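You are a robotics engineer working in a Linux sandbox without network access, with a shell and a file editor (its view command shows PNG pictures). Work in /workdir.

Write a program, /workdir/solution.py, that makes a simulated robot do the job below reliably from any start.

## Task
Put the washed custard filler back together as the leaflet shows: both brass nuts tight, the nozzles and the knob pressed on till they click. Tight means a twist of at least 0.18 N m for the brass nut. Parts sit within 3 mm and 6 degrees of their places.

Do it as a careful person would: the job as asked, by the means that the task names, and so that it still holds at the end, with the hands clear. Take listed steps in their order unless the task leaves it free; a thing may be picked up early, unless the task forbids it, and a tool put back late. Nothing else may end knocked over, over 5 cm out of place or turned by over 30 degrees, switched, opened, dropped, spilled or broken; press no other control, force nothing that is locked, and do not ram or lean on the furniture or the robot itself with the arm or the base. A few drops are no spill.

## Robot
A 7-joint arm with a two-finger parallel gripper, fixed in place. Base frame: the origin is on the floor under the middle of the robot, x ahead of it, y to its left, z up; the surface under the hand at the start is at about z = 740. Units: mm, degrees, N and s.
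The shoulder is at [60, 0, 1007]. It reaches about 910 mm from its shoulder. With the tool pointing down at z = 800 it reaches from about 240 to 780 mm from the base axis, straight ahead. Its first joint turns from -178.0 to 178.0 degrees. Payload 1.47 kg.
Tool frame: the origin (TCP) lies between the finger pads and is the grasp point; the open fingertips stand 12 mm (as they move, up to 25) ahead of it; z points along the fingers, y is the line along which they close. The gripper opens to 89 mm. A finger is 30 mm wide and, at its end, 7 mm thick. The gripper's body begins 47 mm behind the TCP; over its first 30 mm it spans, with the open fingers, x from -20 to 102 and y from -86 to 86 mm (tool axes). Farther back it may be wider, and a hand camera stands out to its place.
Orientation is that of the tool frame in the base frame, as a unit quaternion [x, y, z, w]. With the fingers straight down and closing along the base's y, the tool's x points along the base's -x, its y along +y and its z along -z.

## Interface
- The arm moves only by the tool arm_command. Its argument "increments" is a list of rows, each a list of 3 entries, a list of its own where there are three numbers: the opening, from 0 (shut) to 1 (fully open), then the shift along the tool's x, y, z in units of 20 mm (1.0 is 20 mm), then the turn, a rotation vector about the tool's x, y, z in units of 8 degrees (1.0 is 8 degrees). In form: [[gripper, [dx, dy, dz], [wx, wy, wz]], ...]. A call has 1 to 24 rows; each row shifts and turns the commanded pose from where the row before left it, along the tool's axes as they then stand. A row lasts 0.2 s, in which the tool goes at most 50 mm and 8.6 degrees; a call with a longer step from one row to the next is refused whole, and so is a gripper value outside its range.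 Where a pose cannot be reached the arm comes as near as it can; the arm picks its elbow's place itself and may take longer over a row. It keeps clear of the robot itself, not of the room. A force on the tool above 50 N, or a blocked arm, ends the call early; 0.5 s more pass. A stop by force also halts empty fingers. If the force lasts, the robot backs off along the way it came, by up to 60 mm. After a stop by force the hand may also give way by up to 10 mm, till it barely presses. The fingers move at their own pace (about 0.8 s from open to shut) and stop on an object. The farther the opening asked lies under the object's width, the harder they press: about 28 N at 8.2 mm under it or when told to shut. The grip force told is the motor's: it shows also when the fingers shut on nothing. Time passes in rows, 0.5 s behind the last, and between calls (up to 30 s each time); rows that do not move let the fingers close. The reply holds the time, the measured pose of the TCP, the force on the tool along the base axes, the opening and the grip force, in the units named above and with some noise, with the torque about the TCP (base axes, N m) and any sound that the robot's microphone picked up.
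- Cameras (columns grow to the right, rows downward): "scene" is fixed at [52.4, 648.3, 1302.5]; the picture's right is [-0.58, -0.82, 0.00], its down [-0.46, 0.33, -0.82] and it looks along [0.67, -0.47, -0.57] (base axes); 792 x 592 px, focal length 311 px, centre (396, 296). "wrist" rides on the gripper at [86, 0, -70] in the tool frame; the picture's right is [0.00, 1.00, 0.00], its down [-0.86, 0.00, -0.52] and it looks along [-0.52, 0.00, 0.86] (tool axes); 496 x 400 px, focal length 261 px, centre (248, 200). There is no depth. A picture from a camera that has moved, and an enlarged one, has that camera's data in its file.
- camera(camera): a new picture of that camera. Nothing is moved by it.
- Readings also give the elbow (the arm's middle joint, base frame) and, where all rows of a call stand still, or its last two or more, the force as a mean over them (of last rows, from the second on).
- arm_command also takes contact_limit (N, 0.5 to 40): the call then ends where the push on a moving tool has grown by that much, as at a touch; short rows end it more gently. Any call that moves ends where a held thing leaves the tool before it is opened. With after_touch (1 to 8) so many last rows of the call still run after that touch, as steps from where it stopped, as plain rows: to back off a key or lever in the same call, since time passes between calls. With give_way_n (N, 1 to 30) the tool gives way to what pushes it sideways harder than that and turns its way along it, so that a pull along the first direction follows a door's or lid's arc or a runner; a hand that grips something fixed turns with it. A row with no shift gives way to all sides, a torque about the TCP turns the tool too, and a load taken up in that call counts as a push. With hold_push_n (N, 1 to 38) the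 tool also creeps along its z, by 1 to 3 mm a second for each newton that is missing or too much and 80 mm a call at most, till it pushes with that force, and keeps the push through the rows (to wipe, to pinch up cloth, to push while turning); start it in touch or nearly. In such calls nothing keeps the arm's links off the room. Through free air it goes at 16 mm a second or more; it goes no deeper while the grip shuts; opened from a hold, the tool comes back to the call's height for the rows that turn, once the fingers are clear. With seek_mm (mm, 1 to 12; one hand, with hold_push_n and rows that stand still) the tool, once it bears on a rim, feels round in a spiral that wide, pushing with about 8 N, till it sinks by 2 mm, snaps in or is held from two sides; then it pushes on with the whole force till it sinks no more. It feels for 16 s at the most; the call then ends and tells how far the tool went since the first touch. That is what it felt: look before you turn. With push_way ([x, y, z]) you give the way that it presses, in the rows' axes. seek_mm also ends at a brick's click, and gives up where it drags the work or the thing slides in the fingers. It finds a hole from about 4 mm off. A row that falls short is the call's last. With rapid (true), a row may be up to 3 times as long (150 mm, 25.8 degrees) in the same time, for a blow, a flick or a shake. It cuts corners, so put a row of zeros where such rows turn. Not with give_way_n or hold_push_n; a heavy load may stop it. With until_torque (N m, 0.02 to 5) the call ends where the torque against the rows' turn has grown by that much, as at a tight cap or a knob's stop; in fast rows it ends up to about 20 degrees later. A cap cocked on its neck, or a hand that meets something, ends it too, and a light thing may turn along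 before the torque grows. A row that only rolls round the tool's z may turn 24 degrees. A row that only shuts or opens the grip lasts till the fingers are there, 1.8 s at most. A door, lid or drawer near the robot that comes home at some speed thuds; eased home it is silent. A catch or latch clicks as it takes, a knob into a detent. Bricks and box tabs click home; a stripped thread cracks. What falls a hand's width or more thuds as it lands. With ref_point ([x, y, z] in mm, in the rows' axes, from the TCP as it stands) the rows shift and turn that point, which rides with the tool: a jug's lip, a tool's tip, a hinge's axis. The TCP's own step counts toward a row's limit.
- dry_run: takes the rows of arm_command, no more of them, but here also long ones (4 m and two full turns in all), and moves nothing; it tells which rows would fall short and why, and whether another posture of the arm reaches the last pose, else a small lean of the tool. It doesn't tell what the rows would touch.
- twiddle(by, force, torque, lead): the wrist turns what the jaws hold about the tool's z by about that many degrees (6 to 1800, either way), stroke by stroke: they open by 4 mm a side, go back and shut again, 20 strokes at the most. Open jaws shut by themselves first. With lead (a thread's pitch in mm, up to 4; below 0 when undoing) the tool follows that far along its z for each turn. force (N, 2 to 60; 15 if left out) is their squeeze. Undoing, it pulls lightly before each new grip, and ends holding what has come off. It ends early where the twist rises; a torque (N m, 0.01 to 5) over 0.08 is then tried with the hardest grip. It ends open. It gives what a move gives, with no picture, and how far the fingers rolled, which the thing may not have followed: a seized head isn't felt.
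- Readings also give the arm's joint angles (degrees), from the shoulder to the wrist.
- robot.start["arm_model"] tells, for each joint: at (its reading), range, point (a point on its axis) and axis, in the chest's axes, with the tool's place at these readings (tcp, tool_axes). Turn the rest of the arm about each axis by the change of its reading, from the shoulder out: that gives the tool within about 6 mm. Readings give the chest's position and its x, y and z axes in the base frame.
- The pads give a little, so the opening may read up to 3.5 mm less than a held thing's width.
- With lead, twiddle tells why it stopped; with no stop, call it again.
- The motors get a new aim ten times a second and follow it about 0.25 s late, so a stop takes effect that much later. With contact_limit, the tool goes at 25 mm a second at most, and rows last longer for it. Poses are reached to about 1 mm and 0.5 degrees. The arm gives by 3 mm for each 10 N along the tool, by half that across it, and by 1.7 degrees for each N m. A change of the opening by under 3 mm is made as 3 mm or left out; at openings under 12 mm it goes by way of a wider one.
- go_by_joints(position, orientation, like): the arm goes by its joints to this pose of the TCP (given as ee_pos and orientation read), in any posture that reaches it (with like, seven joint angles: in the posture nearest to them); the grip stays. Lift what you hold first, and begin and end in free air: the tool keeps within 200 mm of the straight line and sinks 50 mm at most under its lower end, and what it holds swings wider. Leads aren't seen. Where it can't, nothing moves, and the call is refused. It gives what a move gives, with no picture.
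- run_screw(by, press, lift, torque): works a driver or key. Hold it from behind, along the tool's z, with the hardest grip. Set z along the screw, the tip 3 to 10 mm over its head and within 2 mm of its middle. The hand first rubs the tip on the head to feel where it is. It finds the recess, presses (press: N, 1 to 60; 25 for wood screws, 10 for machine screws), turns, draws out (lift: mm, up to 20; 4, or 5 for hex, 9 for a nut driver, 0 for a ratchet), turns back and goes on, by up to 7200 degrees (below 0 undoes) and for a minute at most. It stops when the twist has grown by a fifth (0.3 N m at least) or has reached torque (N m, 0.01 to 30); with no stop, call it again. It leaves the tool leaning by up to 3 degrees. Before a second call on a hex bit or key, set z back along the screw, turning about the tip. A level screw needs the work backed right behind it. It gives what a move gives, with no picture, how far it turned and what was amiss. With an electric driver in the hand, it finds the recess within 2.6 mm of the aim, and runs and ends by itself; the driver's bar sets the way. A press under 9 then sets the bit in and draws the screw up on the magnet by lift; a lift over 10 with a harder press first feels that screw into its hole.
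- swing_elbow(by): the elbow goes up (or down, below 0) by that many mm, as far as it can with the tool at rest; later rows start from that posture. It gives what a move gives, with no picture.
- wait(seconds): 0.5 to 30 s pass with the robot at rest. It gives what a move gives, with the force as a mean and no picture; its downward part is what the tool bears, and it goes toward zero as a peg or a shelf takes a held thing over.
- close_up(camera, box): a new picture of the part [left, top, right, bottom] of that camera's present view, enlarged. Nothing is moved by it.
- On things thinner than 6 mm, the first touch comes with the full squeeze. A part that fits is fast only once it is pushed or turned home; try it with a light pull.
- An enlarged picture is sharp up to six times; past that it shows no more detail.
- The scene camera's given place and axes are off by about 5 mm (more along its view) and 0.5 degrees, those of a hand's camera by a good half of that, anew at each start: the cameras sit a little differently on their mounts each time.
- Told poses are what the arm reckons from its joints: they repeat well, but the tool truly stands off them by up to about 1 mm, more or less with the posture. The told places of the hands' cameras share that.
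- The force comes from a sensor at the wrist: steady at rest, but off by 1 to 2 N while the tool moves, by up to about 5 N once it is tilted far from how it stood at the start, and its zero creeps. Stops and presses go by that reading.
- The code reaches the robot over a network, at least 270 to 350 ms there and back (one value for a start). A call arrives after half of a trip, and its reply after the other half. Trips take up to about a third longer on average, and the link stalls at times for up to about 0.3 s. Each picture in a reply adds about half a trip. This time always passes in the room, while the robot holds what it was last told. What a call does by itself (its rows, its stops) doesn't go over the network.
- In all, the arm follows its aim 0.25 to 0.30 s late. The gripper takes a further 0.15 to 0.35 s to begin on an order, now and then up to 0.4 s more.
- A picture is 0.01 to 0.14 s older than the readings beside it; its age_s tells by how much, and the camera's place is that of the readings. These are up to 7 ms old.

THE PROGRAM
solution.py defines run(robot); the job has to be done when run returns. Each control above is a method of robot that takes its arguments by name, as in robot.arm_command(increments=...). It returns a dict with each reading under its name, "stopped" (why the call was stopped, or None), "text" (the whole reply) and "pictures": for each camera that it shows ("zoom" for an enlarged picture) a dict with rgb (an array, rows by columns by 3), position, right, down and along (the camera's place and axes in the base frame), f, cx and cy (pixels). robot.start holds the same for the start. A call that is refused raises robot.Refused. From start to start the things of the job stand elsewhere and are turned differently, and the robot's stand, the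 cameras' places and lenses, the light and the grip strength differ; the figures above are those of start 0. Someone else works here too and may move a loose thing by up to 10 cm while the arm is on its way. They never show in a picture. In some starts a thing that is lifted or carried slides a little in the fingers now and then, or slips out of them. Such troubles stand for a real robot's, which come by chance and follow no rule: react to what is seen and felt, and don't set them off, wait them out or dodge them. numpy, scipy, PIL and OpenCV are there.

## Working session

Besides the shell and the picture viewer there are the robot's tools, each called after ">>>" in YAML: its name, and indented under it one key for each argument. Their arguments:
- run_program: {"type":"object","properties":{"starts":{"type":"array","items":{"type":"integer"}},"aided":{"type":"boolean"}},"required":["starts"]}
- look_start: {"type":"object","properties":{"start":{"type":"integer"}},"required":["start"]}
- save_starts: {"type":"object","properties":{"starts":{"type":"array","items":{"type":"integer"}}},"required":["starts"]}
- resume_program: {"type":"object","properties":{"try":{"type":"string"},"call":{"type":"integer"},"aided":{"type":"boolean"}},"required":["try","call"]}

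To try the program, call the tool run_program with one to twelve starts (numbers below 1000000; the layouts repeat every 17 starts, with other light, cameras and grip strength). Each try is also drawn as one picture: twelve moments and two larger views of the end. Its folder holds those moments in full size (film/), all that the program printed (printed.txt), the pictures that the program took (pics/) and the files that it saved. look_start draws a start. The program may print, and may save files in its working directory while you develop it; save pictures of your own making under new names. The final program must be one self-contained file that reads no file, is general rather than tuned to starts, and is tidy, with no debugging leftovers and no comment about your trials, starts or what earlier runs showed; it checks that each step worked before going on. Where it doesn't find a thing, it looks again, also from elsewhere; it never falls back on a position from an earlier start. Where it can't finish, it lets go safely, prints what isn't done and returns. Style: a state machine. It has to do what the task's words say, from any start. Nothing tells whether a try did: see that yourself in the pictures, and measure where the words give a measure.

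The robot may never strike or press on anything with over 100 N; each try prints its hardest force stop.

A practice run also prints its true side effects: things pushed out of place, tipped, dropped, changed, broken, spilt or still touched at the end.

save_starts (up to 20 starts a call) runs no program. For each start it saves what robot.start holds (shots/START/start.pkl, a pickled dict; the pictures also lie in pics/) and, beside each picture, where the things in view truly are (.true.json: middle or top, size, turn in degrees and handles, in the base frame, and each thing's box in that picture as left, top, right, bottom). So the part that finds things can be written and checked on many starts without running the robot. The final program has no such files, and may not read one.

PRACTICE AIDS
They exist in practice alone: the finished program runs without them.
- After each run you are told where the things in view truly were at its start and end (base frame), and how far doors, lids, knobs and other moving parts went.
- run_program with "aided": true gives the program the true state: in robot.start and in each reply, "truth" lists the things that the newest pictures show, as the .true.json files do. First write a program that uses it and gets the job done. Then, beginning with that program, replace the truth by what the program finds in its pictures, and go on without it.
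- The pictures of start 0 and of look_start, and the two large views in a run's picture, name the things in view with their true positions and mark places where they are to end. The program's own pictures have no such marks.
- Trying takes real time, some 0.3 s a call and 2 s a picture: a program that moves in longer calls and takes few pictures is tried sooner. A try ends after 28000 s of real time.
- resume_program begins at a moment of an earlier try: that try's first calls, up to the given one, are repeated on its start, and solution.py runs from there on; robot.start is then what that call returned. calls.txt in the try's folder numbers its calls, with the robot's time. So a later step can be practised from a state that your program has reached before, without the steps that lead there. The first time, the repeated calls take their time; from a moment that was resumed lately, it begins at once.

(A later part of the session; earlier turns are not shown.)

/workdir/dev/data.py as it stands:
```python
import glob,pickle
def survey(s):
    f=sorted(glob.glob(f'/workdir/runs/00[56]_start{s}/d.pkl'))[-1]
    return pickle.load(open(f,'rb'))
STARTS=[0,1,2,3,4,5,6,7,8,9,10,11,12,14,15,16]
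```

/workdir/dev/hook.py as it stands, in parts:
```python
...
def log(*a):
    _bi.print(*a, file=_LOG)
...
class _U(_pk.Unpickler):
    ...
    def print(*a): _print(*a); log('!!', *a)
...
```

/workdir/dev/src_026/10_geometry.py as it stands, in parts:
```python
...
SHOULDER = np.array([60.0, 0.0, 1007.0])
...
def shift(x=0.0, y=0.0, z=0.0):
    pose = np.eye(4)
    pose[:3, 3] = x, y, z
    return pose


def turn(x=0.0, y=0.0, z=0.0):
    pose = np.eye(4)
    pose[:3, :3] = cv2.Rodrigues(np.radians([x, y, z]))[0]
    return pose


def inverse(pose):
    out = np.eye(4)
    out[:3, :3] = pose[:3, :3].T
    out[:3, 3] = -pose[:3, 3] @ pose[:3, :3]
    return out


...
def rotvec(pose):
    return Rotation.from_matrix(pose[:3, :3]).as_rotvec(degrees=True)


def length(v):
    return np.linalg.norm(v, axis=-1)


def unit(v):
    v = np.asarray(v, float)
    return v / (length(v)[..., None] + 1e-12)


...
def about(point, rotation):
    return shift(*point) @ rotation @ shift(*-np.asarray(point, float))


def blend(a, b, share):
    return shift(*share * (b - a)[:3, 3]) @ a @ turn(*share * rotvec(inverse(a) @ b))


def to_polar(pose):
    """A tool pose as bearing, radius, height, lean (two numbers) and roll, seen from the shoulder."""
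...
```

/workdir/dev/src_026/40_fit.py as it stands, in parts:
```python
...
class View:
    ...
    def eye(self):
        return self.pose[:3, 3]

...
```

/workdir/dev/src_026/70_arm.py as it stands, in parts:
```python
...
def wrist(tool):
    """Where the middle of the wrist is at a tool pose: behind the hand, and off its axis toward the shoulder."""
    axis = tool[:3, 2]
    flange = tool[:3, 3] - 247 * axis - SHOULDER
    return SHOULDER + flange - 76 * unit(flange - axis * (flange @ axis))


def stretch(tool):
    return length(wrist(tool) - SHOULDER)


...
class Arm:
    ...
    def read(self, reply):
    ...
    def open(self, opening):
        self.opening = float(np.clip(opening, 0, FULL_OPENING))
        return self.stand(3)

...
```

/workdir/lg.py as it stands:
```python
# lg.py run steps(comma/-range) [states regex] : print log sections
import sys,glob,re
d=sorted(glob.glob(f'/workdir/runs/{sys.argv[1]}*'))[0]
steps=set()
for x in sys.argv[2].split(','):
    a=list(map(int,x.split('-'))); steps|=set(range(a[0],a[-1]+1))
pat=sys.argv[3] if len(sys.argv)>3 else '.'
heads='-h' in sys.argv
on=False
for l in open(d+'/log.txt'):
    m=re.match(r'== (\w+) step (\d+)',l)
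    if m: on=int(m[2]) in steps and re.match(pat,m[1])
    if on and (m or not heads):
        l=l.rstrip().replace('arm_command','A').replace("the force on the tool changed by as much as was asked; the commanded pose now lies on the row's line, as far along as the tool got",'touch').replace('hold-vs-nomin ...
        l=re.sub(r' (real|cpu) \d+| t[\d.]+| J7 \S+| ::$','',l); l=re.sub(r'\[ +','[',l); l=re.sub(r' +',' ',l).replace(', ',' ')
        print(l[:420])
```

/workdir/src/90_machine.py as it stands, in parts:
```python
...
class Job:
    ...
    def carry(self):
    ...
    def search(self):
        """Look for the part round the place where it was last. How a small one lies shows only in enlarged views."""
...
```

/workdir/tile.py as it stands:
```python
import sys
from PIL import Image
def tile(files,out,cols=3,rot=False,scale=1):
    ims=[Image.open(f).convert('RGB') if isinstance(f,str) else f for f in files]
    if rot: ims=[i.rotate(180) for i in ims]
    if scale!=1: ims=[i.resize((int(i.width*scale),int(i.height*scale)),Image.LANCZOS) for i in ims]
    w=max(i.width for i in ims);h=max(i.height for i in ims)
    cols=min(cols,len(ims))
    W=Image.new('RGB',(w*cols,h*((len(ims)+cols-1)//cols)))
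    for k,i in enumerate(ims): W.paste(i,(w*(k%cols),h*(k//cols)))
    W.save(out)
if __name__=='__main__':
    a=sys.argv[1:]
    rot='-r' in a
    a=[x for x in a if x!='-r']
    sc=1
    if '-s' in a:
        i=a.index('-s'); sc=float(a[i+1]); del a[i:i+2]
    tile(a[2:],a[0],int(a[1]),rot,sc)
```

```bash
cd /workdir && cat src/10_geometry.py src/30_parts.py
```

```text
import copy
import functools

import cv2
import numpy as np
from scipy.spatial import cKDTree
from scipy.spatial.transform import Rotation

TABLE = 740.0
SHOULDER = np.array([60.0, 0.0, 1007.0])
FULL_OPENING = 88.9
LONGEST_STRETCH = 636.0
WIDEST_BEARING = 106.0
UP = np.array([0.0, 0.0, 1.0])


# ---------------------------------------------------------------- poses (4 x 4, mm and degrees)

def shift(x=0.0, y=0.0, z=0.0):
    pose = np.eye(4)
    pose[:3, 3] = x, y, z
    return pose


def turn(x=0.0, y=0.0, z=0.0):
    pose = np.eye(4)
    pose[:3, :3] = cv2.Rodrigues(np.radians([x, y, z]))[0]
    return pose


def inverse(pose):
    out = np.eye(4)
    out[:3, :3] = pose[:3, :3].T
    out[:3, 3] = -pose[:3, 3] @ pose[:3, :3]
    return out


def carry(pose, points):
    return np.asarray(points, float) @ pose[:3, :3].T + pose[:3, 3]


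def rotvec(pose):
    return Rotation.from_matrix(pose[:3, :3]).as_rotvec(degrees=True)


def length(v):
    return np.linalg.norm(v, axis=-1)


def unit(v):
    v = np.asarray(v, float)
    return v / (length(v)[..., None] + 1e-12)


def wrap(angle, period=360.0):
    return (angle + period / 2) % period - period / 2


def heading(v):
    return float(np.degrees(np.arctan2(v[1], v[0])))


def angle_between(a, b):
    return float(np.degrees(np.arccos(np.clip(unit(a) @ unit(b), -1, 1))))


def swing(a, b):
    """The shortest turn that takes direction a to direction b."""
    return turn(*unit(np.cross(a, b)) * angle_between(a, b))


def about(point, rotation):
    return shift(*point) @ rotation @ shift(*-np.asarray(point, float))


def blend(a, b, share):
    return shift(*share * (b - a)[:3, 3]) @ a @ turn(*share * rotvec(inverse(a) @ b))


def to_polar(pose):
    """A tool pose as bearing, radius, height, lean (two numbers) and roll, seen from the shoulder."""
    offset = pose[:3, 3] - SHOULDER
    local = turn(z=-heading(offset)) @ pose
    lean = swing(-UP, local[:3, 2])
    roll = heading((inverse(lean) @ local)[:3, 0])
    return np.array([heading(offset), length(offset[:2]), pose[2, 3], *rotvec(lean)[:2], roll])


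def from_polar(polar):
    bearing, radius, height, lean_x, lean_y, roll = polar
    return (shift(*SHOULDER[:2]) @ turn(z=bearing) @ shift(radius, 0, height)
            @ turn(lean_x, lean_y) @ turn(z=roll) @ turn(x=180))


# ---------------------------------------------------------------- the hand

def fingertip(opening):
    """How far the fingertips stand ahead of the TCP; the linkage swings them forward as it shuts."""
    return np.sqrt(55.0 ** 2 - (opening / 2 - 8.94) ** 2) - 29.74


def rod(radius, z0, z1, chamfer=0.0):
    top = [(radius, z1 - chamfer), (radius - chamfer, z1)] if chamfer else [(radius, z1)]
    return [(0, z0), (radius, z0), *top, (0, z1)]


def pebble(radius, z0, z1, fillet):
    return np.vstack([[(0, z0)], arc(fillet, radius - fillet, z0 + fillet, -90, 0, 5),
                      arc(fillet, radius - fillet, z1 - fillet, 0, 90, 5), [(0, z1)]])


def block(x0, x1, y0, y1, z0, z1, spacing=8.0):
    return Prism(rectangle(x0, x1, y0, y1), z0, z1, spacing=spacing)


def side_view(outline, half_width):
    """A prism from an outline in the y-z plane."""
    return Moved(Prism(outline, -half_width, half_width, spacing=8), turn(z=90) @ turn(x=90))


FINGER = Shape(block(-15, 15, 0, 7, -22, 0, 4), block(-16, 16, 0, 13, -45, -18, 5),
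               side_view([(0, -45), (5, -53), (24, -68), (33, -61), (18, -40)], 17))
KNUCKLE = Shape(side_view([(-6, -6), (44, 4), (51, 13), (41, 45), (30, 45)], 9))
PALM = Shape(block(-20, 20, -46, 46, -80, -47), block(-29, 29, -52, 52, -115, -80),
             block(-38, 38, -48, 48, -150, -115), block(-60, -30, -20, 20, -150, -92),
             block(72, 114, -17, 17, -100, -62), block(38, 72, -10, 10, -140, -95),
             Turned(rod(48, -220, -150), spacing=12), Turned(rod(55, -300, -220), spacing=12))
WRIST = Shape(Turned(pebble(62, -58, 58, 45), spacing=12))


def fingers(tool, opening):
    return [(FINGER, tool @ turn(z=side) @ shift(0, opening / 2, fingertip(opening))) for side in (0, 180)]


def knuckles(tool, opening):
    angle = 40.2 - np.degrees(np.arcsin((opening / 2 - 8.94) / 55))
    return [(KNUCKLE, tool @ turn(z=side) @ shift(0, 35, -91) @ turn(x=angle)) for side in (0, 180)]


class Grip:
    """A way to hold a part: `tool` is the tool's pose in the part's frame, `hold` the part's in the tool's once shut.

    The pads pinch at the origin of `frame`, closing along its y, and reach `depth` mm past it along its z.
    The hand may `lean` in the pads' plane, or `cant` out of it if the part rolls round to meet them.
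    Unless it `carries`, the grip only serves to shift a part on the table."""

    def __init__(self, frame, width, depth, lean=0.0, cant=0.0, cost=0.0, gape=14.0, carries=True):
        past = (depth - 15 * abs(np.sin(np.radians(lean)))) / np.cos(np.radians(lean))
        offset = turn(y=lean) @ shift(z=past - fingertip(width))
        self.tool, self.hold = frame @ turn(x=cant) @ offset, inverse(frame @ offset)
        self.frame, self.carries, self.lift, self.least_room = frame, carries, 40.0 if carries else 6.0, 0.8
        self.width, self.opening, self.cost = width, width + gape, cost + abs(lean) / 20 + abs(cant) / 4

    def pivoted(self, rotation):
        """A turn about the place of the pinch, in the part's frame."""
        return self.frame @ rotation @ inverse(self.frame)

    def shut(self, hold):
        """This grip with the part at a given pose in the fingers."""
        grip = copy.copy(self)
        grip.tool, grip.hold, grip.least_room = inverse(hold), hold, -1.0
        return grip


def grips(height, width, depth, yaws, leans=(0,), radius=0.0, **options):
    """Grips from above, at `radius` from the part's axis, with the camera on either side."""
    return [Grip(turn(z=yaw) @ shift(0, radius, height) @ turn(z=side) @ turn(x=180), width, depth, lean, **options)
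            for yaw in yaws for side in ((0, 180) if radius else (0,)) for lean in leans]


def side_grips(height, width, depth, spins, leans=(0,), rolls=(0, 180), **options):
    """Grips on a part that lies on its side; at a roll of 90 the pads close along its axis."""
    return [Grip(turn(z=spin) @ shift(z=height) @ turn(y=90) @ turn(z=roll), width, depth, lean, **options)
            for spin in spins for roll in rolls for lean in leans]


def edge_grips(radius, thickness, yaws, slides=(0,)):
    """Makeshift grips across the thickness of a flat part whose edge stands up."""
    return [Grip(turn(z=yaw) @ shift(radius, slide, thickness / 2) @ turn(y=-90) @ turn(z=roll), thickness, 6, cant=cant,
                 cost=4 + abs(slide) / 20, gape=10 + abs(cant) / 2.5, carries=False)
            for yaw in yaws for slide in slides for roll in (90, 270) for cant in (0, 20, -20, 35, -35)]


def slant_grips(width, thickness):
    """Makeshift grips across the width of a plate that has one long edge on the table."""
    return [Grip(turn(z=yaw) @ shift(slide, 0, thickness / 2) @ turn(x=180 + slant), width * cos + thickness * abs(sin),
                 (width * abs(sin) + thickness * cos) / 2 - short, cost=3 + short + abs(slide) / 20, gape=10, carries=False)
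            for slant in range(-40, 41, 2) for cos, sin in [turn(z=slant)[:2, 0]]
            for yaw in (0, 180) for slide in (0, -30, 30) for short in (1, thickness / 2)]


# ---------------------------------------------------------------- the things on the table

class Kind:
    """A sort of thing: its shape and colour, the poses in which it can lie, and how it may be held.

    It looks the same after every `period` degrees about its z (0: it is round), and upside down if it is `two_sided`."""

    def __init__(self, name, shape, colour, period, holds=(), makeshifts=(), rests=(np.eye(4),), count=1,
                 two_sided=False, stand_off=25.0):
        self.name, self.shape, self.colour, self.period, self.stand_off = name, shape, colour, period, stand_off
        self.grips, self.makeshifts, self.count, self.two_sided = list(holds), list(makeshifts), count, two_sided
        self.rests = [grounded(shape, rest) for rest in rests]
        self.spins = [turn(z=angle) for angle in np.arange(0, 360, period or 15)]
        self.ups = np.array([(rest @ spin)[2, :3] for rest in rests for spin in self.spins])

    def yaws(self, pose, step):
        """The turns about the vertical that make the thing look different from how it lies."""
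        return np.arange(0, (self.period or 1) if abs(pose[2, 2]) > 0.99 else 360, step)

    def face_up(self, pose):
        return pose @ about(self.shape.middle, turn(y=180)) if self.two_sided and pose[2, 2] < 0 else pose

    def levelled(self, pose):
        """The way of lying on the table that is nearest to a pose, at the origin."""
        return grounded(self.shape, pose @ swing(self.ups[np.argmax(self.ups @ pose[2, :3])], pose[2, :3]))

    def pinches(self):
        """Makeshift grips for a part that has tumbled: from all round each line of closing, also with the pads' corners."""
        lines = {grip.frame.tobytes(): grip for grip in self.grips}.values()
        slides = (0, -0.5 * self.shape.radius, 0.5 * self.shape.radius) if self.period >= 180 else (0,)
        return [Grip(line.frame @ shift(slide) @ turn(y=pitch) @ shift(aside), line.width, depth, gape=10, carries=False,
                     cost=6 - depth / 2 + abs(slide) / 20 + abs(aside) / 9)
                for line in lines for slide in slides for pitch in ALL_ROUND
                for aside, depth in ((0, 7), (0, 2.5), (9, 4.5), (-9, 4.5))] + self.makeshifts


def bottom(shape, pose):
    return float(carry(pose, shape.edges[:, 0])[:, 2].min())


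def grounded(shape, pose):
    """The pose shifted so that the body stands on the origin."""
    return shift(*-carry(pose, shape.middle)[:2], -bottom(shape, pose)) @ pose


def pump_plate(thickness, *holes):
    return Prism(rectangle(-73, 73, -29, 29, 8), 0, thickness, [arc(4.6, 58), arc(4.6, -58), *holes])


def pump_chamber(radius):
    waist = np.degrees(np.arccos(17 / radius))
    return np.vstack([arc(radius, 17, 0, waist - 180, 180 - waist, 40)[:-1],
                      arc(radius, -17, 0, waist, 360 - waist, 40)[:-1]])


def lobes():
    return arc(1, steps=120) * (16 + 4.5 * np.cos(4 * np.radians(np.arange(0, 360, 3))))[:, None]


ALL_ROUND = range(0, 360, 15)
FLATS = range(0, 360, 45)
LEANS = (0, 12, -12, 22, -22, 32, -32, 42, -42)

TABLE_TOP = Kind("table", Shape(Turned(rod(2, 0, 1), core=(498, 273), spacing=8)), "wood", 180)
LEAFLET = Kind("leaflet", Shape(block(-212, 212, -6, 6, 0, 8, 4)), "light", 180)
LEAFLET_BOARD = Shape(side_view([(-12, 0), (190, 0), (190, 280), (150, 280)], 215))
WALL = Shape(block(-600, 600, 275, 335, 0, 800, 200))
SUPPORT = Shape(block(-90, 90, -55, 55, -15, 5))
STAND = Kind("hopper stand", Shape(Turned([(0, 0), (40, 0), (40, 5), (22, 5), (22, 19), (18, 19), (18, 5), (0, 5)])),
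             "grey", 0)
BASE = Kind("filler base", Shape(
    Turned(pebble(3, 5, 80, 3), (0, 30), (82, 62), 3), block(-72, 28, 50, 86, 78, 80.1, 1.5),
    Turned(rod(4, 80, 138, 1), (-58, 0)), Turned(rod(4, 80, 138, 1), (58, 0)), Turned(rod(3, 80, 91, 0.6), (55, 68)),
    Prism(arc(6.2, -17, 0, 45, 405, 4), 80, 106), Prism(arc(6.2, 17, 0, steps=4), 80, 106),
    Prism(rectangle(-61.6, 61.6, -104.6, -35), 11, 17, [rectangle(-56.2, 56.2, -101.1, -42.8)], 4),
    block(-61, 61, -104, -35, 5, 11, 30), block(-40, 40, 0, 60, 0, 5, 30)), "light", 360)

KNOB = Kind("dose knob", Shape(Turned(pebble(15, 0, 18, 1.2), spacing=1)), "red", 0,
            grips(10, 30, 7, ALL_ROUND, LEANS[:5]), two_sided=True)
TRAY = Kind("drip tray", Shape(Turned(np.vstack([[(0, 0)], arc(2.5, 4.5, 2.5, -90, 0, 5), arc(1, 6, 19, 0, 180, 9),
                                                 arc(2, 3, 4.4, 0, -90, 5), [(0, 2.4)]]), core=(48, 21))), "dark", 180,
            grips(14, 3, 6, (0, 180), LEANS[:3], radius=26.5, gape=17)
            + grips(10, 56, 3, (0, 180), cost=6, gape=10, carries=False), edge_grips(24, 20, (90, 270), (0, -30, 30)))
WEAR_PLATE = Kind("wear plate", Shape(pump_plate(6, arc(7, 17), arc(7, -17))), "light", 180,
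                  grips(3, 58, 3.5, (0, 180)) + grips(3, 58, 2, (0, 180), LEANS[:3], cost=1),
                  slant_grips(58, 6) + edge_grips(22, 6, (90, 270), (0, -40, 40)), two_sided=True)
ROTOR = Kind("lobe rotor", Shape(Prism(lobes(), 0, 22, [rectangle(-5, 5, -5, 5)], 1.2)), "light", 90,
             grips(14, 32, 8, (45, 135, 225, 315), LEANS[:5]), count=2, two_sided=True)
HOUSING = Kind("pump housing", Shape(pump_plate(24, pump_chamber(22.2)), *[
    Moved(Turned(rod(5, 0, 13, 1), spacing=1), shift(x, -29, 12) @ turn(x=90)) for x in (-30, 30)]), "blue", 360,
    grips(14, 58, 9, (0, 180), LEANS[:5]), edge_grips(20, 24, (90, 270), (0, -40, 40)), two_sided=True)
GASKET = Kind("pump gasket", Shape(pump_plate(4, pump_chamber(22.2))), "red", 180,
              grips(2, 58, 4, (0, 180)) + grips(2, 58, 1.2, (0, 180), LEANS[:3], cost=1),
              slant_grips(58, 4) + edge_grips(22, 4, (90, 270), (0, -40, 40)), two_sided=True)
COVER = Kind("pump cover", Shape(pump_plate(8, arc(12)),
                                 Turned([(17, 7), (22, 7), (22, 24), (18.5, 24), (17, 22.5)])), "dark", 180,
             grips(16, 44, 6.5, ALL_ROUND, LEANS[:5]) + grips(4, 58, 3, (0, 180), cost=6, carries=False),
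             edge_grips(22, 8, (90, 270), (-42, 42)))
NUT = Kind("brass nut", Shape(Prism(arc(12.9, steps=12), 0, 14, [arc(4.7, steps=12)], 1)), "brass", 30,
           grips(8, 25, 5.5, range(15, 360, 30), LEANS[:5]), count=2, two_sided=True)
NOZZLE = Kind("filling nozzle", Shape(Prism(arc(9.55, 0, 0, 22.5, 382.5, 8), 0, 17.7, [arc(5.4, steps=16)], 1.2),
                                      Turned([(0, 17.7), (8.8, 17.7), (4, 28.5), (2.9, 72), (0, 72)], spacing=1.2)),
              "light", 45,
              side_grips(18, 17.6, 6.5, FLATS, (0, 5, -5, 15, -15))
              + [grip for cant, depth in ((12, 4.5), (-12, 4.5), (18, 2.6), (-18, 2.6))
                 for grip in side_grips(18, 17.6, depth, FLATS, (5, -5), cant=cant, gape=10)]
              + side_grips(48, 7.5, 5, FLATS, (5, -5), cost=5, gape=10, carries=False)
              + side_grips(36, 72, 1.2, FLATS, rolls=(90, 270), cost=6, gape=10, carries=False),
              rests=[turn(x=96)], count=2)
HOPPER = Kind("hopper", Shape(Turned([(13, 0), (16, 0), (16, 20), (52, 50), (52, 120), (49, 120), (49, 51.5),
                                      (13, 21.5)])), "steel", 0,
              grips(108, 6.5, 12, ALL_ROUND, LEANS, radius=48.7, gape=20)
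              + side_grips(2, 32, 9, ALL_ROUND, cost=6, carries=False),
              rests=[np.eye(4), turn(x=90)], stand_off=46)
FOLLOWER = Kind("follower plate", Shape(Turned([(0, 0), (47.5, 0), (47.5, 5), (4.6, 5), (4.6, 43), (0, 43)]),
                                        Turned(pebble(11, 42, 58, 2))), "blue", 0,
                grips(50, 22, 12, ALL_ROUND, LEANS), edge_grips(41, 5, ALL_ROUND))
LID = Kind("hopper lid", Shape(Turned([(0, 0), (47.5, 0), (47.5, 6), (54, 6), (54, 10), (7, 10), (7, 19), (0, 19)]),
                               Turned(pebble(13, 18, 34, 3))), "dark", 0,
           grips(26, 26, 11, ALL_ROUND, LEANS), edge_grips(44, 10, ALL_ROUND))
PARTS = (HOUSING, GASKET, FOLLOWER, WEAR_PLATE, LID, COVER, TRAY, KNOB, HOPPER, ROTOR, NUT, NOZZLE)


class Step:
    """A part's seat in the frame of the thing that takes it.

    The part meets that thing `lead_in` mm before it is home. It slides on until `firm` mm are left,
    for which it is pressed, screwed or, where the fingertips land first, let go."""

    def __init__(self, kind, host, seat, lead_in, firm=0):
        self.kind, self.host, self.seat, self.lead_in, self.firm = kind, host, seat, lead_in, firm


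STEPS = (
    Step(KNOB, BASE, shift(55, 68, 80.5), 10, 1),
    Step(TRAY, BASE, shift(0, -72, 11), 6),
    Step(WEAR_PLATE, BASE, shift(z=80), 58, 1),
    Step(ROTOR, BASE, shift(-17, 0, 86), 20),
    Step(ROTOR, BASE, shift(17, 0, 86) @ turn(z=45), 20),
    Step(HOUSING, BASE, shift(z=86), 52),
    Step(GASKET, BASE, shift(z=110), 28, 2),
    Step(COVER, BASE, shift(z=114), 24),
    Step(NUT, BASE, shift(-58, 0, 122), 16, 7),
    Step(NUT, BASE, shift(58, 0, 122), 16, 7),
    Step(NOZZLE, HOUSING, shift(-30, -29, 12) @ turn(x=90), 13, 5),
    Step(NOZZLE, HOUSING, shift(30, -29, 12) @ turn(x=90), 13, 5),
    Step(HOPPER, COVER, shift(z=8), 16),
    Step(FOLLOWER, HOPPER, shift(z=50.5), 70),
    Step(LID, HOPPER, shift(z=114), 6),
)
```

```bash
cd /workdir && export OMP_NUM_THREADS=1 && cat > dev/kin.py <<'E'
import re
AM=pickle.load(open(sorted(glob.glob('/workdir/shots/*/start.pkl'))[0],'rb'))['arm_model']
_P0=np.array(AM['point'])+(0,0,1007); _A0=unit(np.array(AM['axis'])); _Q0=np.array(AM['at']); RANGE=np.array(AM['range'])
_T0=shift(*(np.array(AM['tcp'])+(0,0,1007))); _T0[:3,:3]=Rotation.from_matrix(np.array(AM['tool_axes']).T).as_matrix()
def fk(q,full=False):
    T=np.eye(4); P=[];A=[]
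    for p,a,d in zip(_P0,_A0,np.asarray(q,float)-_Q0):
        P.append(carry(T,p)); A.append(T[:3,:3]@a); T=T@about(p,turn(*a*d))
    T=T@_T0
    return (T,np.array(P),np.array(A)) if full else T
def jac(q):
    T,P,A=fk(q,True); return T,np.vstack([np.radians(np.cross(A,T[:3,3]-P)).T,3*A.T])
def ik(q,goal,like=None,n=30):
    q=np.array(q,float)
    for i in range(n):
        T,J=jac(q); e=np.append((goal-T)[:3,3],3*rotvec(goal@inverse(T)))
        Ji=J.T@np.linalg.inv(J@J.T+1e-3*np.eye(6)); d=Ji@e
        if like is not None and i<n-5: d=d+0.5*(np.eye(7)-Ji@J)@(like-q)
        q=np.clip(q+d*min(1,15/(abs(d).max()+1e-9)),*RANGE.T)
        if like is None and abs(e).max()<0.05: break
    return q,abs(e).max()
def logged(pat):
    out=[]
    for d in sorted(glob.glob('/workdir/runs/'+pat)):
        try: L=open(d+'/log.txt').read().splitlines()
        except: continue
        st=''
        for l in L:
            if l.startswith('=='): st=l.split()[1]
            m=re.search(r'#(\d+) .* J7 (\S+)',l)
            if m: out.append((d[-11:],int(m[1]),st,np.array(list(map(int,m[2].split(','))))[:7],l))
    return out
E
cat > /tmp/k.py <<'E'
__name__='x'
exec(open('/workdir/dev/env.py').read()); exec(open('/workdir/dev/kin.py').read())
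R=logged('02[3-7]*')
rows=[]
for d,n,st,q,l in R:
    T,P,A=fk(q,True)
    rows.append((length(P[4][:2]),length((P[4]-SHOULDER)[:2]),P[4][2],length(wrist(T)[:2]),stretch(T),d,n,st,q,'body' in l,to_polar(T)))
rows.sort(key=lambda r:r[0])
for r in rows[:25]: print(np.round(r[:5]),*r[5:10],np.round(r[10]))
print()
for r in rows:
    if r[9]: print(np.round(r[:5]),*r[5:10],np.round(r[10]))
print()
for i,(d,n,st,q,l) in enumerate(R):
    if 'go_by_joints' in l:
        q0=R[i-1][3]; T0,T1=fk(q0),fk(q)
        dev=max(length((fk(q0+s*(q-q0))-blend(T0,T1,s))[:3,3]) for s in np.linspace(0,1,11))
        like=np.array(eval(re.search(r"'like': (\[.*?\])",l)[1]))
        print(d,n,st,q0,q,round(dev),'mine',np.round(ik(like,T1,like,60)[0]))
E
python3 /tmp/k.py
```

```text
[ 169.  112. 1149.  169.  181.] 027_start68 417 search [-21 -63   0 172   0  45   0] False [-21. 288. 960.  -0. -26.  -0.]
[ 172.  112. 1148.  172.  180.] 027_start68 421 search [ -4 -63   4 172   6  45  -4] False [ -0. 289. 960.   0. -26.  -0.]
[ 176.  127. 1149.  177.  190.] 027_start68 431 search [-33 -58  -6 170  -8  42   6] False [-38. 303. 961.   0. -26.  -0.]
[ 178.  142. 1149.  167.  198.] 023_start59 235 search [ 86 -55 -16 168 -22  41  16] False [ 71. 316. 960.  -0. -26.  -0.]
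[ 182.  124. 1227.  177.  248.] 027_start74 135 give_up [ 162   64 -164  158   23   60  -19] False [   5.  296. 1038.    0.  -27.   -0.]
[ 183.  130. 1230.  178.  250.] 027_start74 64 recover [ 169   65 -160  157   29   63  -24] False [  18.  296. 1038.    0.  -26.   -1.]
[ 184.  130. 1230.  178.  250.] 027_start74 72 recover [ 168   65 -160  157   29   62  -24] False [  17.  299. 1041.    0.  -27.   -0.]
[ 184.  130. 1230.  178.  251.] 027_start74 80 recover [ 167   65 -160  157   28   62  -24] False [  16.  298. 1040.   -0.  -27.    0.]
[ 184.  126. 1150.  184.  191.] 027_start68 435 search [-14 -58  -2 170  -2  42   2] False [-16. 302. 962.   0. -26.  -1.]
[ 184.  128. 1231.  179.  252.] 027_start74 96 recover [ 166   64 -162  157   26   62  -22] False [  12.  296. 1039.    0.  -26.   -0.]
[ 185.  128. 1231.  179.  252.] 027_start74 104 recover [ 165   64 -162  157   26   61  -22] False [  11.  299. 1042.    0.  -27.    0.]
[ 185.  128. 1225.  180.  247.] 027_start74 112 recover [ 164   64 -162  158   25   61  -21] False [   9.  295. 1033.   -0.  -25.   -0.]
[ 185.  128. 1225.  180.  247.] 027_start74 120 recover [ 163   64 -162  158   25   61  -21] False [   8.  295. 1033.   -0.  -25.   -0.]
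[ 185.  128. 1231.  180.  252.] 027_start74 128 recover [ 162   64 -162  157   25   61  -21] False [   7.  298. 1041.   -0.  -26.   -0.]
[ 186.  130. 1229.  181.  251.] 027_start74 88 recover [ 166   64 -161  157   28   62  -24] False [  14.  298. 1038.    1.  -26.    0.]
[ 186.  129. 1148.  186.  189.] 027_start68 379 search [  5 -58  10 170  14  42 -10] False [ 14. 304. 959.   0. -26.  -0.]
[ 189.  129. 1147.  188.  190.] 027_start68 375 search [-12 -57   6 170   9  42  -6] False [ -6. 302. 956.   0. -25.  -1.]
[ 190.  202. 1264.  192.  326.] 023_start46 32 sweep [ 88 -42  14 143  14  55 -12] False [ 106.  369. 1068.   -0.  -24.    1.]
[ 190.  202. 1264.  192.  326.] 023_start46 35 sweep [ 88 -42  14 143  14  55 -12] False [ 106.  369. 1068.   -0.  -24.    1.]
[ 190.  202. 1264.  192.  326.] 023_start46 37 recover [ 88 -42  14 143  14  55 -12] False [ 106.  369. 1068.   -0.  -24.    1.]
[ 190.  202. 1264.  192.  326.] 023_start46 69 sweep [ 88 -42  14 143  14  55 -11] False [ 106.  369. 1068.   -0.  -24.   -0.]
[ 190.  202. 1264.  192.  326.] 023_start46 72 sweep [ 88 -42  14 143  14  55 -11] False [ 106.  369. 1068.   -0.  -24.   -0.]
[ 191.  203. 1264.  193.  327.] 023_start33 35 sweep [ 94 -41  10 143   9  54  -7] False [ 106.  371. 1069.   -1.  -24.   -0.]
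[ 192.  201. 1265.  195.  326.] 027_start76 164 sweep [ 86 -42  13 143  13  55 -10] False [ 103.  368. 1069.   -0.  -24.   -1.]
[ 196.  201. 1265.  198.  326.] 026_start61 35 sweep [ 83 -42  13 143  13  54 -11] False [ 100.  372. 1072.   -0.  -25.    0.]

[ 234.  196. 1010.  151.  147.] 027_start64 455 set_down [  -7  -21   65  169  175   29 -153] True [ 45. 339. 801.  -2. -51.  -2.]

026_start61 360 set_down [ 61  28  36 119 -42  51 -69] [ 70  18  28 119 -28  54 -79] 3 mine [ 72.  18.  26. 119. -27.  54. -80.]
026_start61 361 set_down [ 70  18  28 119 -28  54 -79] [ 79  17  18 119 -25  53 -82] 1 mine [ 85.  17.  12. 119. -23.  52. -84.]
026_start61 362 set_down [ 79  17  18 119 -25  53 -82] [ 90  16   6 119 -21  51 -84] 1 mine [ 98.  16.  -2. 119. -18.  50. -86.]
027_start64 452 set_down [  67    3  -17  149   85   12 -106] [ 36 -24   6 150  32  33 -56] 31 mine [ 41. -24.   2. 150.  29.  32. -54.]
027_start64 453 set_down [ 36 -24   6 150  32  33 -56] [ 27 -25  15 149  38  35 -60] 1 mine [ 46. -25.  -3. 150.  25.  31. -51.]
027_start64 454 set_down [ 27 -25  15 149  38  35 -60] [ 14 -27  27 148  46  39 -66] 1 mine [ 54. -25. -11. 150.  20.  30. -47.]
027_start64 493 carry [ 164  -36 -101  133  122  -42 -138] [ 155  -37  -89  129  128  -51 -144] 2 mine [ 67. -18. -24. 155.  -9.  30. -10.]
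027_start64 498 carry [ 153  -38  -86  127  130  -54 -146] [ 150  -40  -77  121  133  -65 -148] 2 mine [ 58. -26. -13. 148.  -5.  47. -12.]
027_start64 550 approach [ 174  -57  -83  108  110  -77 -123] [ 52 -14  -3 130  -2  48   4] 391 mine [ 174.  -55.  -78.   99.  114.  -85. -127.]
027_start64 551 approach [ 52 -14  -3 130  -2  48   4] [ 49 -14   0 130  -1  48   3] 0 mine [ 69. -15. -19. 130.  -8.  48.   8.]
027_start64 552 approach [ 49 -14   0 130  -1  48   3] [ 49 -14   0 130  -1  48   3] 0 mine [ 49. -14.   0. 130.  -1.  48.   3.]
027_start74 167 approach [ 169  -49 -116   92  -47   70  109] [164 -63 -92  86 -63  90 115] 13 mine [ 166.  -49. -106.   87.  -48.   79.  109.]
027_start74 168 approach [164 -63 -92  86 -63  90 115] [39 26 -4 90  2 65 80] 363 mine [ 57.  28. -27.  90.  13.  66.  73.]
027_start74 169 approach [39 26 -4 90  2 65 80] [37 26 -1 90  1 65 81] 0 mine [36. 26.  0. 90.  0. 65. 81.]
027_start76 416 search [ 146   42 -103  118   41   77   53] [108  -8 -46 113  -7  72  91] 77 mine [ 149.   34. -107.  111.   33.   81.   59.]
027_start76 417 search [108  -8 -46 113  -7  72  91] [ 92  -7 -30 114  -4  72  88] 1 mine [ 89.  -7. -27. 114.  -4.  72.  88.]
027_start76 418 search [ 92  -7 -30 114  -4  72  88] [ 58  -6   1 113  -1  72  85] 2 mine [ 59.  -6.   0. 113.  -1.  72.  85.]
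027_start76 508 approach [152 -25 -97 112 -27  67 103] [ 92   4 -48 106   3  71  81] 58 mine [106.   6. -63. 106.   5.  71.  79.]
027_start76 509 approach [ 92   4 -48 106   3  71  81] [ 81   3 -37 107   2  71  82] 0 mine [ 78.   3. -34. 107.   2.  71.  82.]
027_start76 510 approach [ 81   3 -37 107   2  71  82] [ 46   3  -1 106   0  71  83] 1 mine [ 45.   3.   0. 106.  -0.  71.  83.]
```

```bash
cd /workdir && python3 lg.py 027_start75 0 "lift|carry|recover|search|choose|scour" | head -60 | cut -c1-260
```

```text
== choose step 0 dose knob call 48
== lift step 0 dose knob call 55 H [0.02 0. 0.01] [0. 0. 0.] to-seat [-37.89 -206.33 -80.61] [0.03 -0.08 -3.56]
 #56 A[4] p[413.8 215.1 809.5] F[0.1 0.3 -0.1] T[-0.04 0.0 -0.01] w29.5 g28.2
 fit KNOB v[57] score 0.92 n64 at [417.45 216.56 787.75] moved [-0.42 -0.56 -0.26] [-0.02 0.03 0.01]
 fit KNOB v[57] score 0.93 n66 at [417.33 216.47 787.44] moved [-0.54 -0.65 -0.57] [-0.4 0.97 0.01]
== carry step 0 dose knob call 57 H [-0.63 0.33 0.14] [-0.01 -0.04 -0.01] to-seat [-37.35 -206.61 -41.46] [-0.01 -0.04 -3.68]
 #59 A[10] p[589.0 331.9 879.0] F[0.2 0.1 0.2] T[-0.03 0.02 0.0] w29.5 g28.0
INJECTED drop dose knob 10 11 height 108
 #60 A[3] p[588.6 332.3 878.8] F[0.16 0.24 0.13] T[-0.04 0.02 0.0] w48.0 g0.1
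 #61 A[3] p[588.6 332.4 878.8] F[0.15 0.22 0.12] T[-0.03 0.01 -0.01] w0.0 g22.9
!! dose knob carry: injected drop
== recover step 0 dose knob call 61 H [-0.63 0.33 0.14] [-0.01 -0.04 -0.01] to-seat [-0.48 0.77 27.58] [0.2 -0.11 0.25]
 #62 A[1] p[588.6 332.3 878.8] F[0.13 0.23 0.11] T[-0.03 0.03 -0.01] w0.0 g22.8
 #63 A[3] p[588.6 332.4 878.8] F[0.14 0.25 0.09] T[-0.02 0.0 -0.01] w44.4 g0.1
 #64 A[4] p[583.9 329.5 958.7] F[0.1 0.4 0.2] T[-0.06 0.01 -0.02] w44.4 g0.2
== search step 0 dose knob call 64
 #66 A[4] p[588.7 268.8 967.0] F[0.0 0.4 0.0] T[-0.05 -0.02 -0.02] w88.8 g0.1
 #70 A[4] p[531.9 359.3 967.2] F[0.0 0.2 -0.1] T[-0.03 -0.02 0.0] w88.8 g0.0
 fit KNOB v[68 72] score 0.46 n250 at [592.66 333.32 828.35] moved [0.04 -0.88 -0.07] [0. 0. -1.63]
 fit KNOB v[68 72] score 0.46 n250 at [592.52 333.39 827.59] moved [-0.09 -0.81 -0.82] [1.12 -0.27 -1.06]
 fit KNOB v[68 72] score 0.45 n251 at [592.77 333.26 828.84] moved [0.09 -0.56 -0.12] [-0.01 0.03 -12.81]
 fit KNOB v[68 72] score 0.46 n250 at [592.42 333.52 827.18] moved [-0.27 -0.3 -1.77] [4.39 1.64 -8.94]
 fit KNOB v[68 72] score 0.38 n250 at [591.81 334.14 829.19] moved [-0.96 0.01 0.04] [0. 0.01 -9.06]
 fit KNOB v[68 72] score 0.41 n248 at [591.96 333.6 827.56] moved [-0.81 -0.53 -1.59] [0.16 5.08 -1.56]
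 fit KNOB v[68 72] score 0.68 n252 at [592.33 333.83 829.27] moved [0.08 0.41 0.05] [-0.05 -0.08 -0.64]
 fit KNOB v[68 72] score 0.72 n252 at [592.31 333.8 829.33] moved [0.07 0.38 0.1 ] [-1.37 -2. -1.7 ]
 fit KNOB v[68 72] score 0.43 n243 at [593.06 333.31 830.26] moved [0.55 -0.93 -0.06] [0. -0.01 2.07]
 fit KNOB v[68 72] score 0.46 n243 at [592.47 333.41 827.51] moved [-0.03 -0.83 -2.81] [1.35 -3.8 1.42]
 fit KNOB v[68 72] score 0.70 n252 at [592.16 333.42 829.55] moved [0.09 -0.42 -0.19] [0.02 0.04 1.67]
 fit KNOB v[68 72] score 0.72 n252 at [592.22 333.44 829.28] moved [0.16 -0.39 -0.46] [0.76 1.27 1.72]
 fit KNOB v[68 72] score 0.37 n250 at [593.3 334.29 831.13] moved [0.51 0.22 0. ] [0.01 -0. -2.75]
 fit KNOB v[68 72] score 0.38 n249 at [593.41 334.29 831.13] moved [0.62 0.21 0. ] [1.22 -1.11 -3.04]
 fit KNOB v[68 72] score 0.40 n250 at [593.65 333.91 830.5 ] moved [0.88 0.01 0.04] [-0.01 -0.02 0.97]
 fit KNOB v[68 72] score 0.47 n251 at [593.41 334.13 830.3 ] moved [0.64 0.24 -0.16] [-3.81 -8.45 -4.82]
 fit KNOB v[68 72] score 0.44 n252 at [593.52 333.9 829.92] moved [0.84 -0.06 0.1 ] [-0.01 -0.01 -2.96]
 fit KNOB v[68 72] score 0.49 n251 at [593.3 333.95 830.2 ] moved [0.62 -0.01 0.37] [-1.88 -6.62 -3.8 ]
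 fit KNOB v[68 72] score 0.36 n250 at [593.13 333.99 829.64] moved [0.81 -0.23 0.05] [-0.02 0. 1.98]
 fit KNOB v[68 72] score 0.38 n249 at [593.52 334.27 831.12] moved [1.2 0.05 1.53] [0.06 0.09 -2.22]
 fit KNOB v[67 71] score 0.43 n250 at [592.14 333.38 829.88] moved [-0.25 -0.56 -0.06] [-0.02 0.04 -5.62]
 fit KNOB v[67 71] score 0.51 n247 at [592.6 333.43 828.73] moved [0.21 -0.51 -1.22] [-1.79 5.38 -4.9 ]
 fit KNOB v[67 71] score 0.41 n249 at [592.41 333.39 832.66] moved [-0.05 -0.15 -0.07] [-0.02 0.05 -6.91]
 fit KNOB v[67 71] score 0.50 n248 at [592.67 333.41 829.69] moved [0.22 -0.12 -3.04] [-1.46 4.33 -4.07]
 fit KNOB v[67 71] score 0.45 n250 at [592.39 333.36 827.91] moved [-0.28 -0.26 -0.05] [-0.02 0.04 -0.96]
 fit KNOB v[67 71] score 0.51 n250 at [592.61 333.32 828.66] moved [-0.06 -0.29 0.7 ] [-1.92 5.54 -0.6 ]
 fit KNOB v[67 71] score 0.48 n233 at [592.52 333.48 827.07] moved [0.08 0.88 0.02] [-0. 0.02 -3.56]
 fit KNOB v[67 71] score 0.51 n248 at [592.56 333.43 828.42] moved [0.12 0.83 1.36] [-0.82 3.68 -3.12]
 fit KNOB v[67 71] score 0.42 n249 at [592.5 333.46 831.59] moved [-0.07 -0.18 -0.03] [-0.01 0.04 -1.37]
 fit KNOB v[67 71] score 0.51 n247 at [592.65 333.31 829.1 ] moved [0.07 -0.34 -2.52] [-2.69 4.52 6.46]
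 fit KNOB v[67 71] score 0.45 n249 at [591.41 333.08 830.67] moved [-0.49 -0.38 -0.04] [0.02 -0.03 4.96]
 fit KNOB v[67 71] score 0.48 n247 at [591.31 333.15 828.49] moved [-0.59 -0.31 -2.22] [1.42 -2.53 2.86]
 fit KNOB v[67 71] score 0.43 n246 at [591.26 333.28 829.15] moved [-0.69 -0.09 -0.04] [0.01 -0.02 15.62]
 fit KNOB v[67 71] score 0.44 n243 at [591.08 333.33 832.36] moved [-0.86 -0.04 3.16] [6.69 -7.51 8.8 ]
 fit KNOB v[67 71] score 0.40 n248 at [591.83 333.92 830.03] moved [-0.3 0.6 -0.01] [0.01 -0.01 4.52]
 fit KNOB v[67 71] score 0.47 n245 at [591.3 333.16 828.36] moved [-0.83 -0.16 -1.68] [7.43 -3.78 9.91]
 fit KNOB v[67 71] score 0.43 n245 at [591.36 333.07 830.61] moved [-0.69 -0.26 -0.05] [0.02 -0.03 7.17]
 fit KNOB v[67 71] score 0.48 n244 at [591.29 333.18 828.79] moved [-0.76 -0.15 -1.86] [4.9 -2.56 4.68]
 fit KNOB v[67 71] score 0.40 n251 at [591.01 332.47 828.03] moved [-1.43 -0.53 -0.02] [0. -0.01 -1.65]
 fit KNOB v[67 71] score 0.48 n248 at [591.29 333.13 827.69] moved [-1.15 0.12 -0.36] [10.41 -5.94 8.78]
 fit KNOB v[71 67] score 0.40 n53 at [403.45 382.76 748.9 ] moved [0.18 -3.83 -0. ] [0.01 -0. 0.29]
 fit KNOB v[71 67] score 0.28 n126 at [397.85 574.51 748.89] moved [1.71 -0.17 -0.01] [-0. 0. -0.43]Traceback (most recent call last):
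  File "/workdir/lg.py", line 16, in <module>
    print(l[:420])
    ~~~~~^^^^^^^^^
BrokenPipeError: [Errno 32] Broken pipe
```

```bash
cd /workdir && grep -h "INJECTED" runs/027_*/log.txt | awk '{print $3,$4,$5"/"$6,$8}' | tr '\n' ';'; echo; grep -H "held thing left" runs/02[3-7]*/log.txt | sed 's/ F\[.*::/ /' | cut -c1-200
```

```text
pump housing 2/11 91;pump gasket 3/13 51;brass nut 10/12 150;brass nut 21/21 154;filling nozzle 1/8 39;follower plate 10/17 170;lobe rotor 7/11 143;pump gasket 14/14 155;pump cover 3/16 52;filling nozzle 3/14 57;filling nozzle 6/6 88;drip tray 13/21 141;pump housing 6/9 161;pump gasket 11/16 151;brass nut 7/13 71;filling nozzle 4/9 41;wear plate 13/32 52;lobe rotor 4/14 43;pump cover 6/17 61;brass nut 13/14 155;follower plate 9/17 124;dose knob 5/6 103;wear plate 5/14 53;pump cover 13/16 160;filling nozzle 6/13 127;hopper 5 11/height ;wear plate 2/31 54;brass nut 9/15 133;brass nut 7/21 115;dose knob 10/11 108;wear plate 31/34 160;pump cover 11/14 160;dose knob 12/13 107;lobe rotor 28/34 117;pump gasket 11/15 159;pump cover 6/9 139;hopper 16 23/height ;follower plate 11/18 154;drip tray 9/24 41;lobe rotor 5/12 69;drip tray 2/29 40;wear plate 6/31 53;brass nut 8/11 161;follower plate 1/19 43;hopper lid 17/18 260;
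runs/023_start33/log.txt:   #104 t186.2 arm_command[4]  p[-30.0, 546.6, 814.8]  stopped in row 4: the held thing left the tool; the commanded pose is now the measured one
runs/026_start51/log.txt:   #186 t335.2 arm_command[6] {'hold_push_n': 9, 'push_way': [-0.0, -0.0, 1.0], 'seek_mm': 2} p[506.0, 20.1, 878.1]  the tool went since the first touch: [2.7, 0.6, -3.1] | st
runs/026_start53/log.txt:   #165 t326.6 arm_command[4]  p[614.3, 152.4, 807.7]  stopped in row 4: the held thing left the tool; the commanded pose is now the measured one
runs/026_start53/log.txt:   #185 t367.3 arm_command[10]  p[601.7, 93.2, 884.1]  heard: thud | stopped in row 5: the held thing left the tool; the commanded pose is now the measured one
runs/026_start53/log.txt:!! pump housing, carry: stopped in row 5: the held thing left the tool; the commanded pose is now the measured one
runs/026_start61/log.txt:   #109 t230.6 arm_command[4]  p[-13.4, 564.0, 816.3]  stopped in row 4: the held thing left the tool; the commanded pose is now the measured one
runs/026_start61/log.txt:   #243 t469.1 arm_command[16]  p[81.3, 512.8, 808.4]  stopped in row 6: the held thing left the tool; the commanded pose is now the measured one
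runs/026_start61/log.txt:!! brass nut, carry: stopped in row 6: the held thing left the tool; the commanded pose is now the measured one
runs/026_start65/log.txt:   #166 t332.5 arm_command[4]  p[541.4, 262.3, 806.6]  stopped in row 4: the held thing left the tool; the commanded pose is now the measured one
runs/027_start73/log.txt:   #59 t123.5 arm_command[5]  p[498.9, 382.7, 873.2]  stopped in row 5: the held thing left the tool; the commanded pose is now the measured one
runs/027_start73/log.txt:   #130 t248.3 arm_command[4]  p[79.1, 565.2, 814.4]  stopped in row 4: the held thing left the tool; the commanded pose is now the measured one
runs/027_start73/log.txt:   #131 t249.2 arm_command[1]  p[79.2, 565.2, 814.4]  stopped in row 1: the held thing left the tool; the commanded pose is now the measured one
runs/027_start74/log.txt:   #202 t341.4 arm_command[24]  p[213.5, 466.3, 814.9]  stopped in row 11: the held thing left the tool; the commanded pose is now the measured one
runs/027_start74/log.txt:!! wear plate, carry: stopped in row 11: the held thing left the tool; the commanded pose is now the measured one
runs/027_start74/log.txt:   #343 t643.4 arm_command[9]  p[356.1, 327.4, 900.8]  stopped in row 9: the held thing left the tool; the commanded pose is now the measured one
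```

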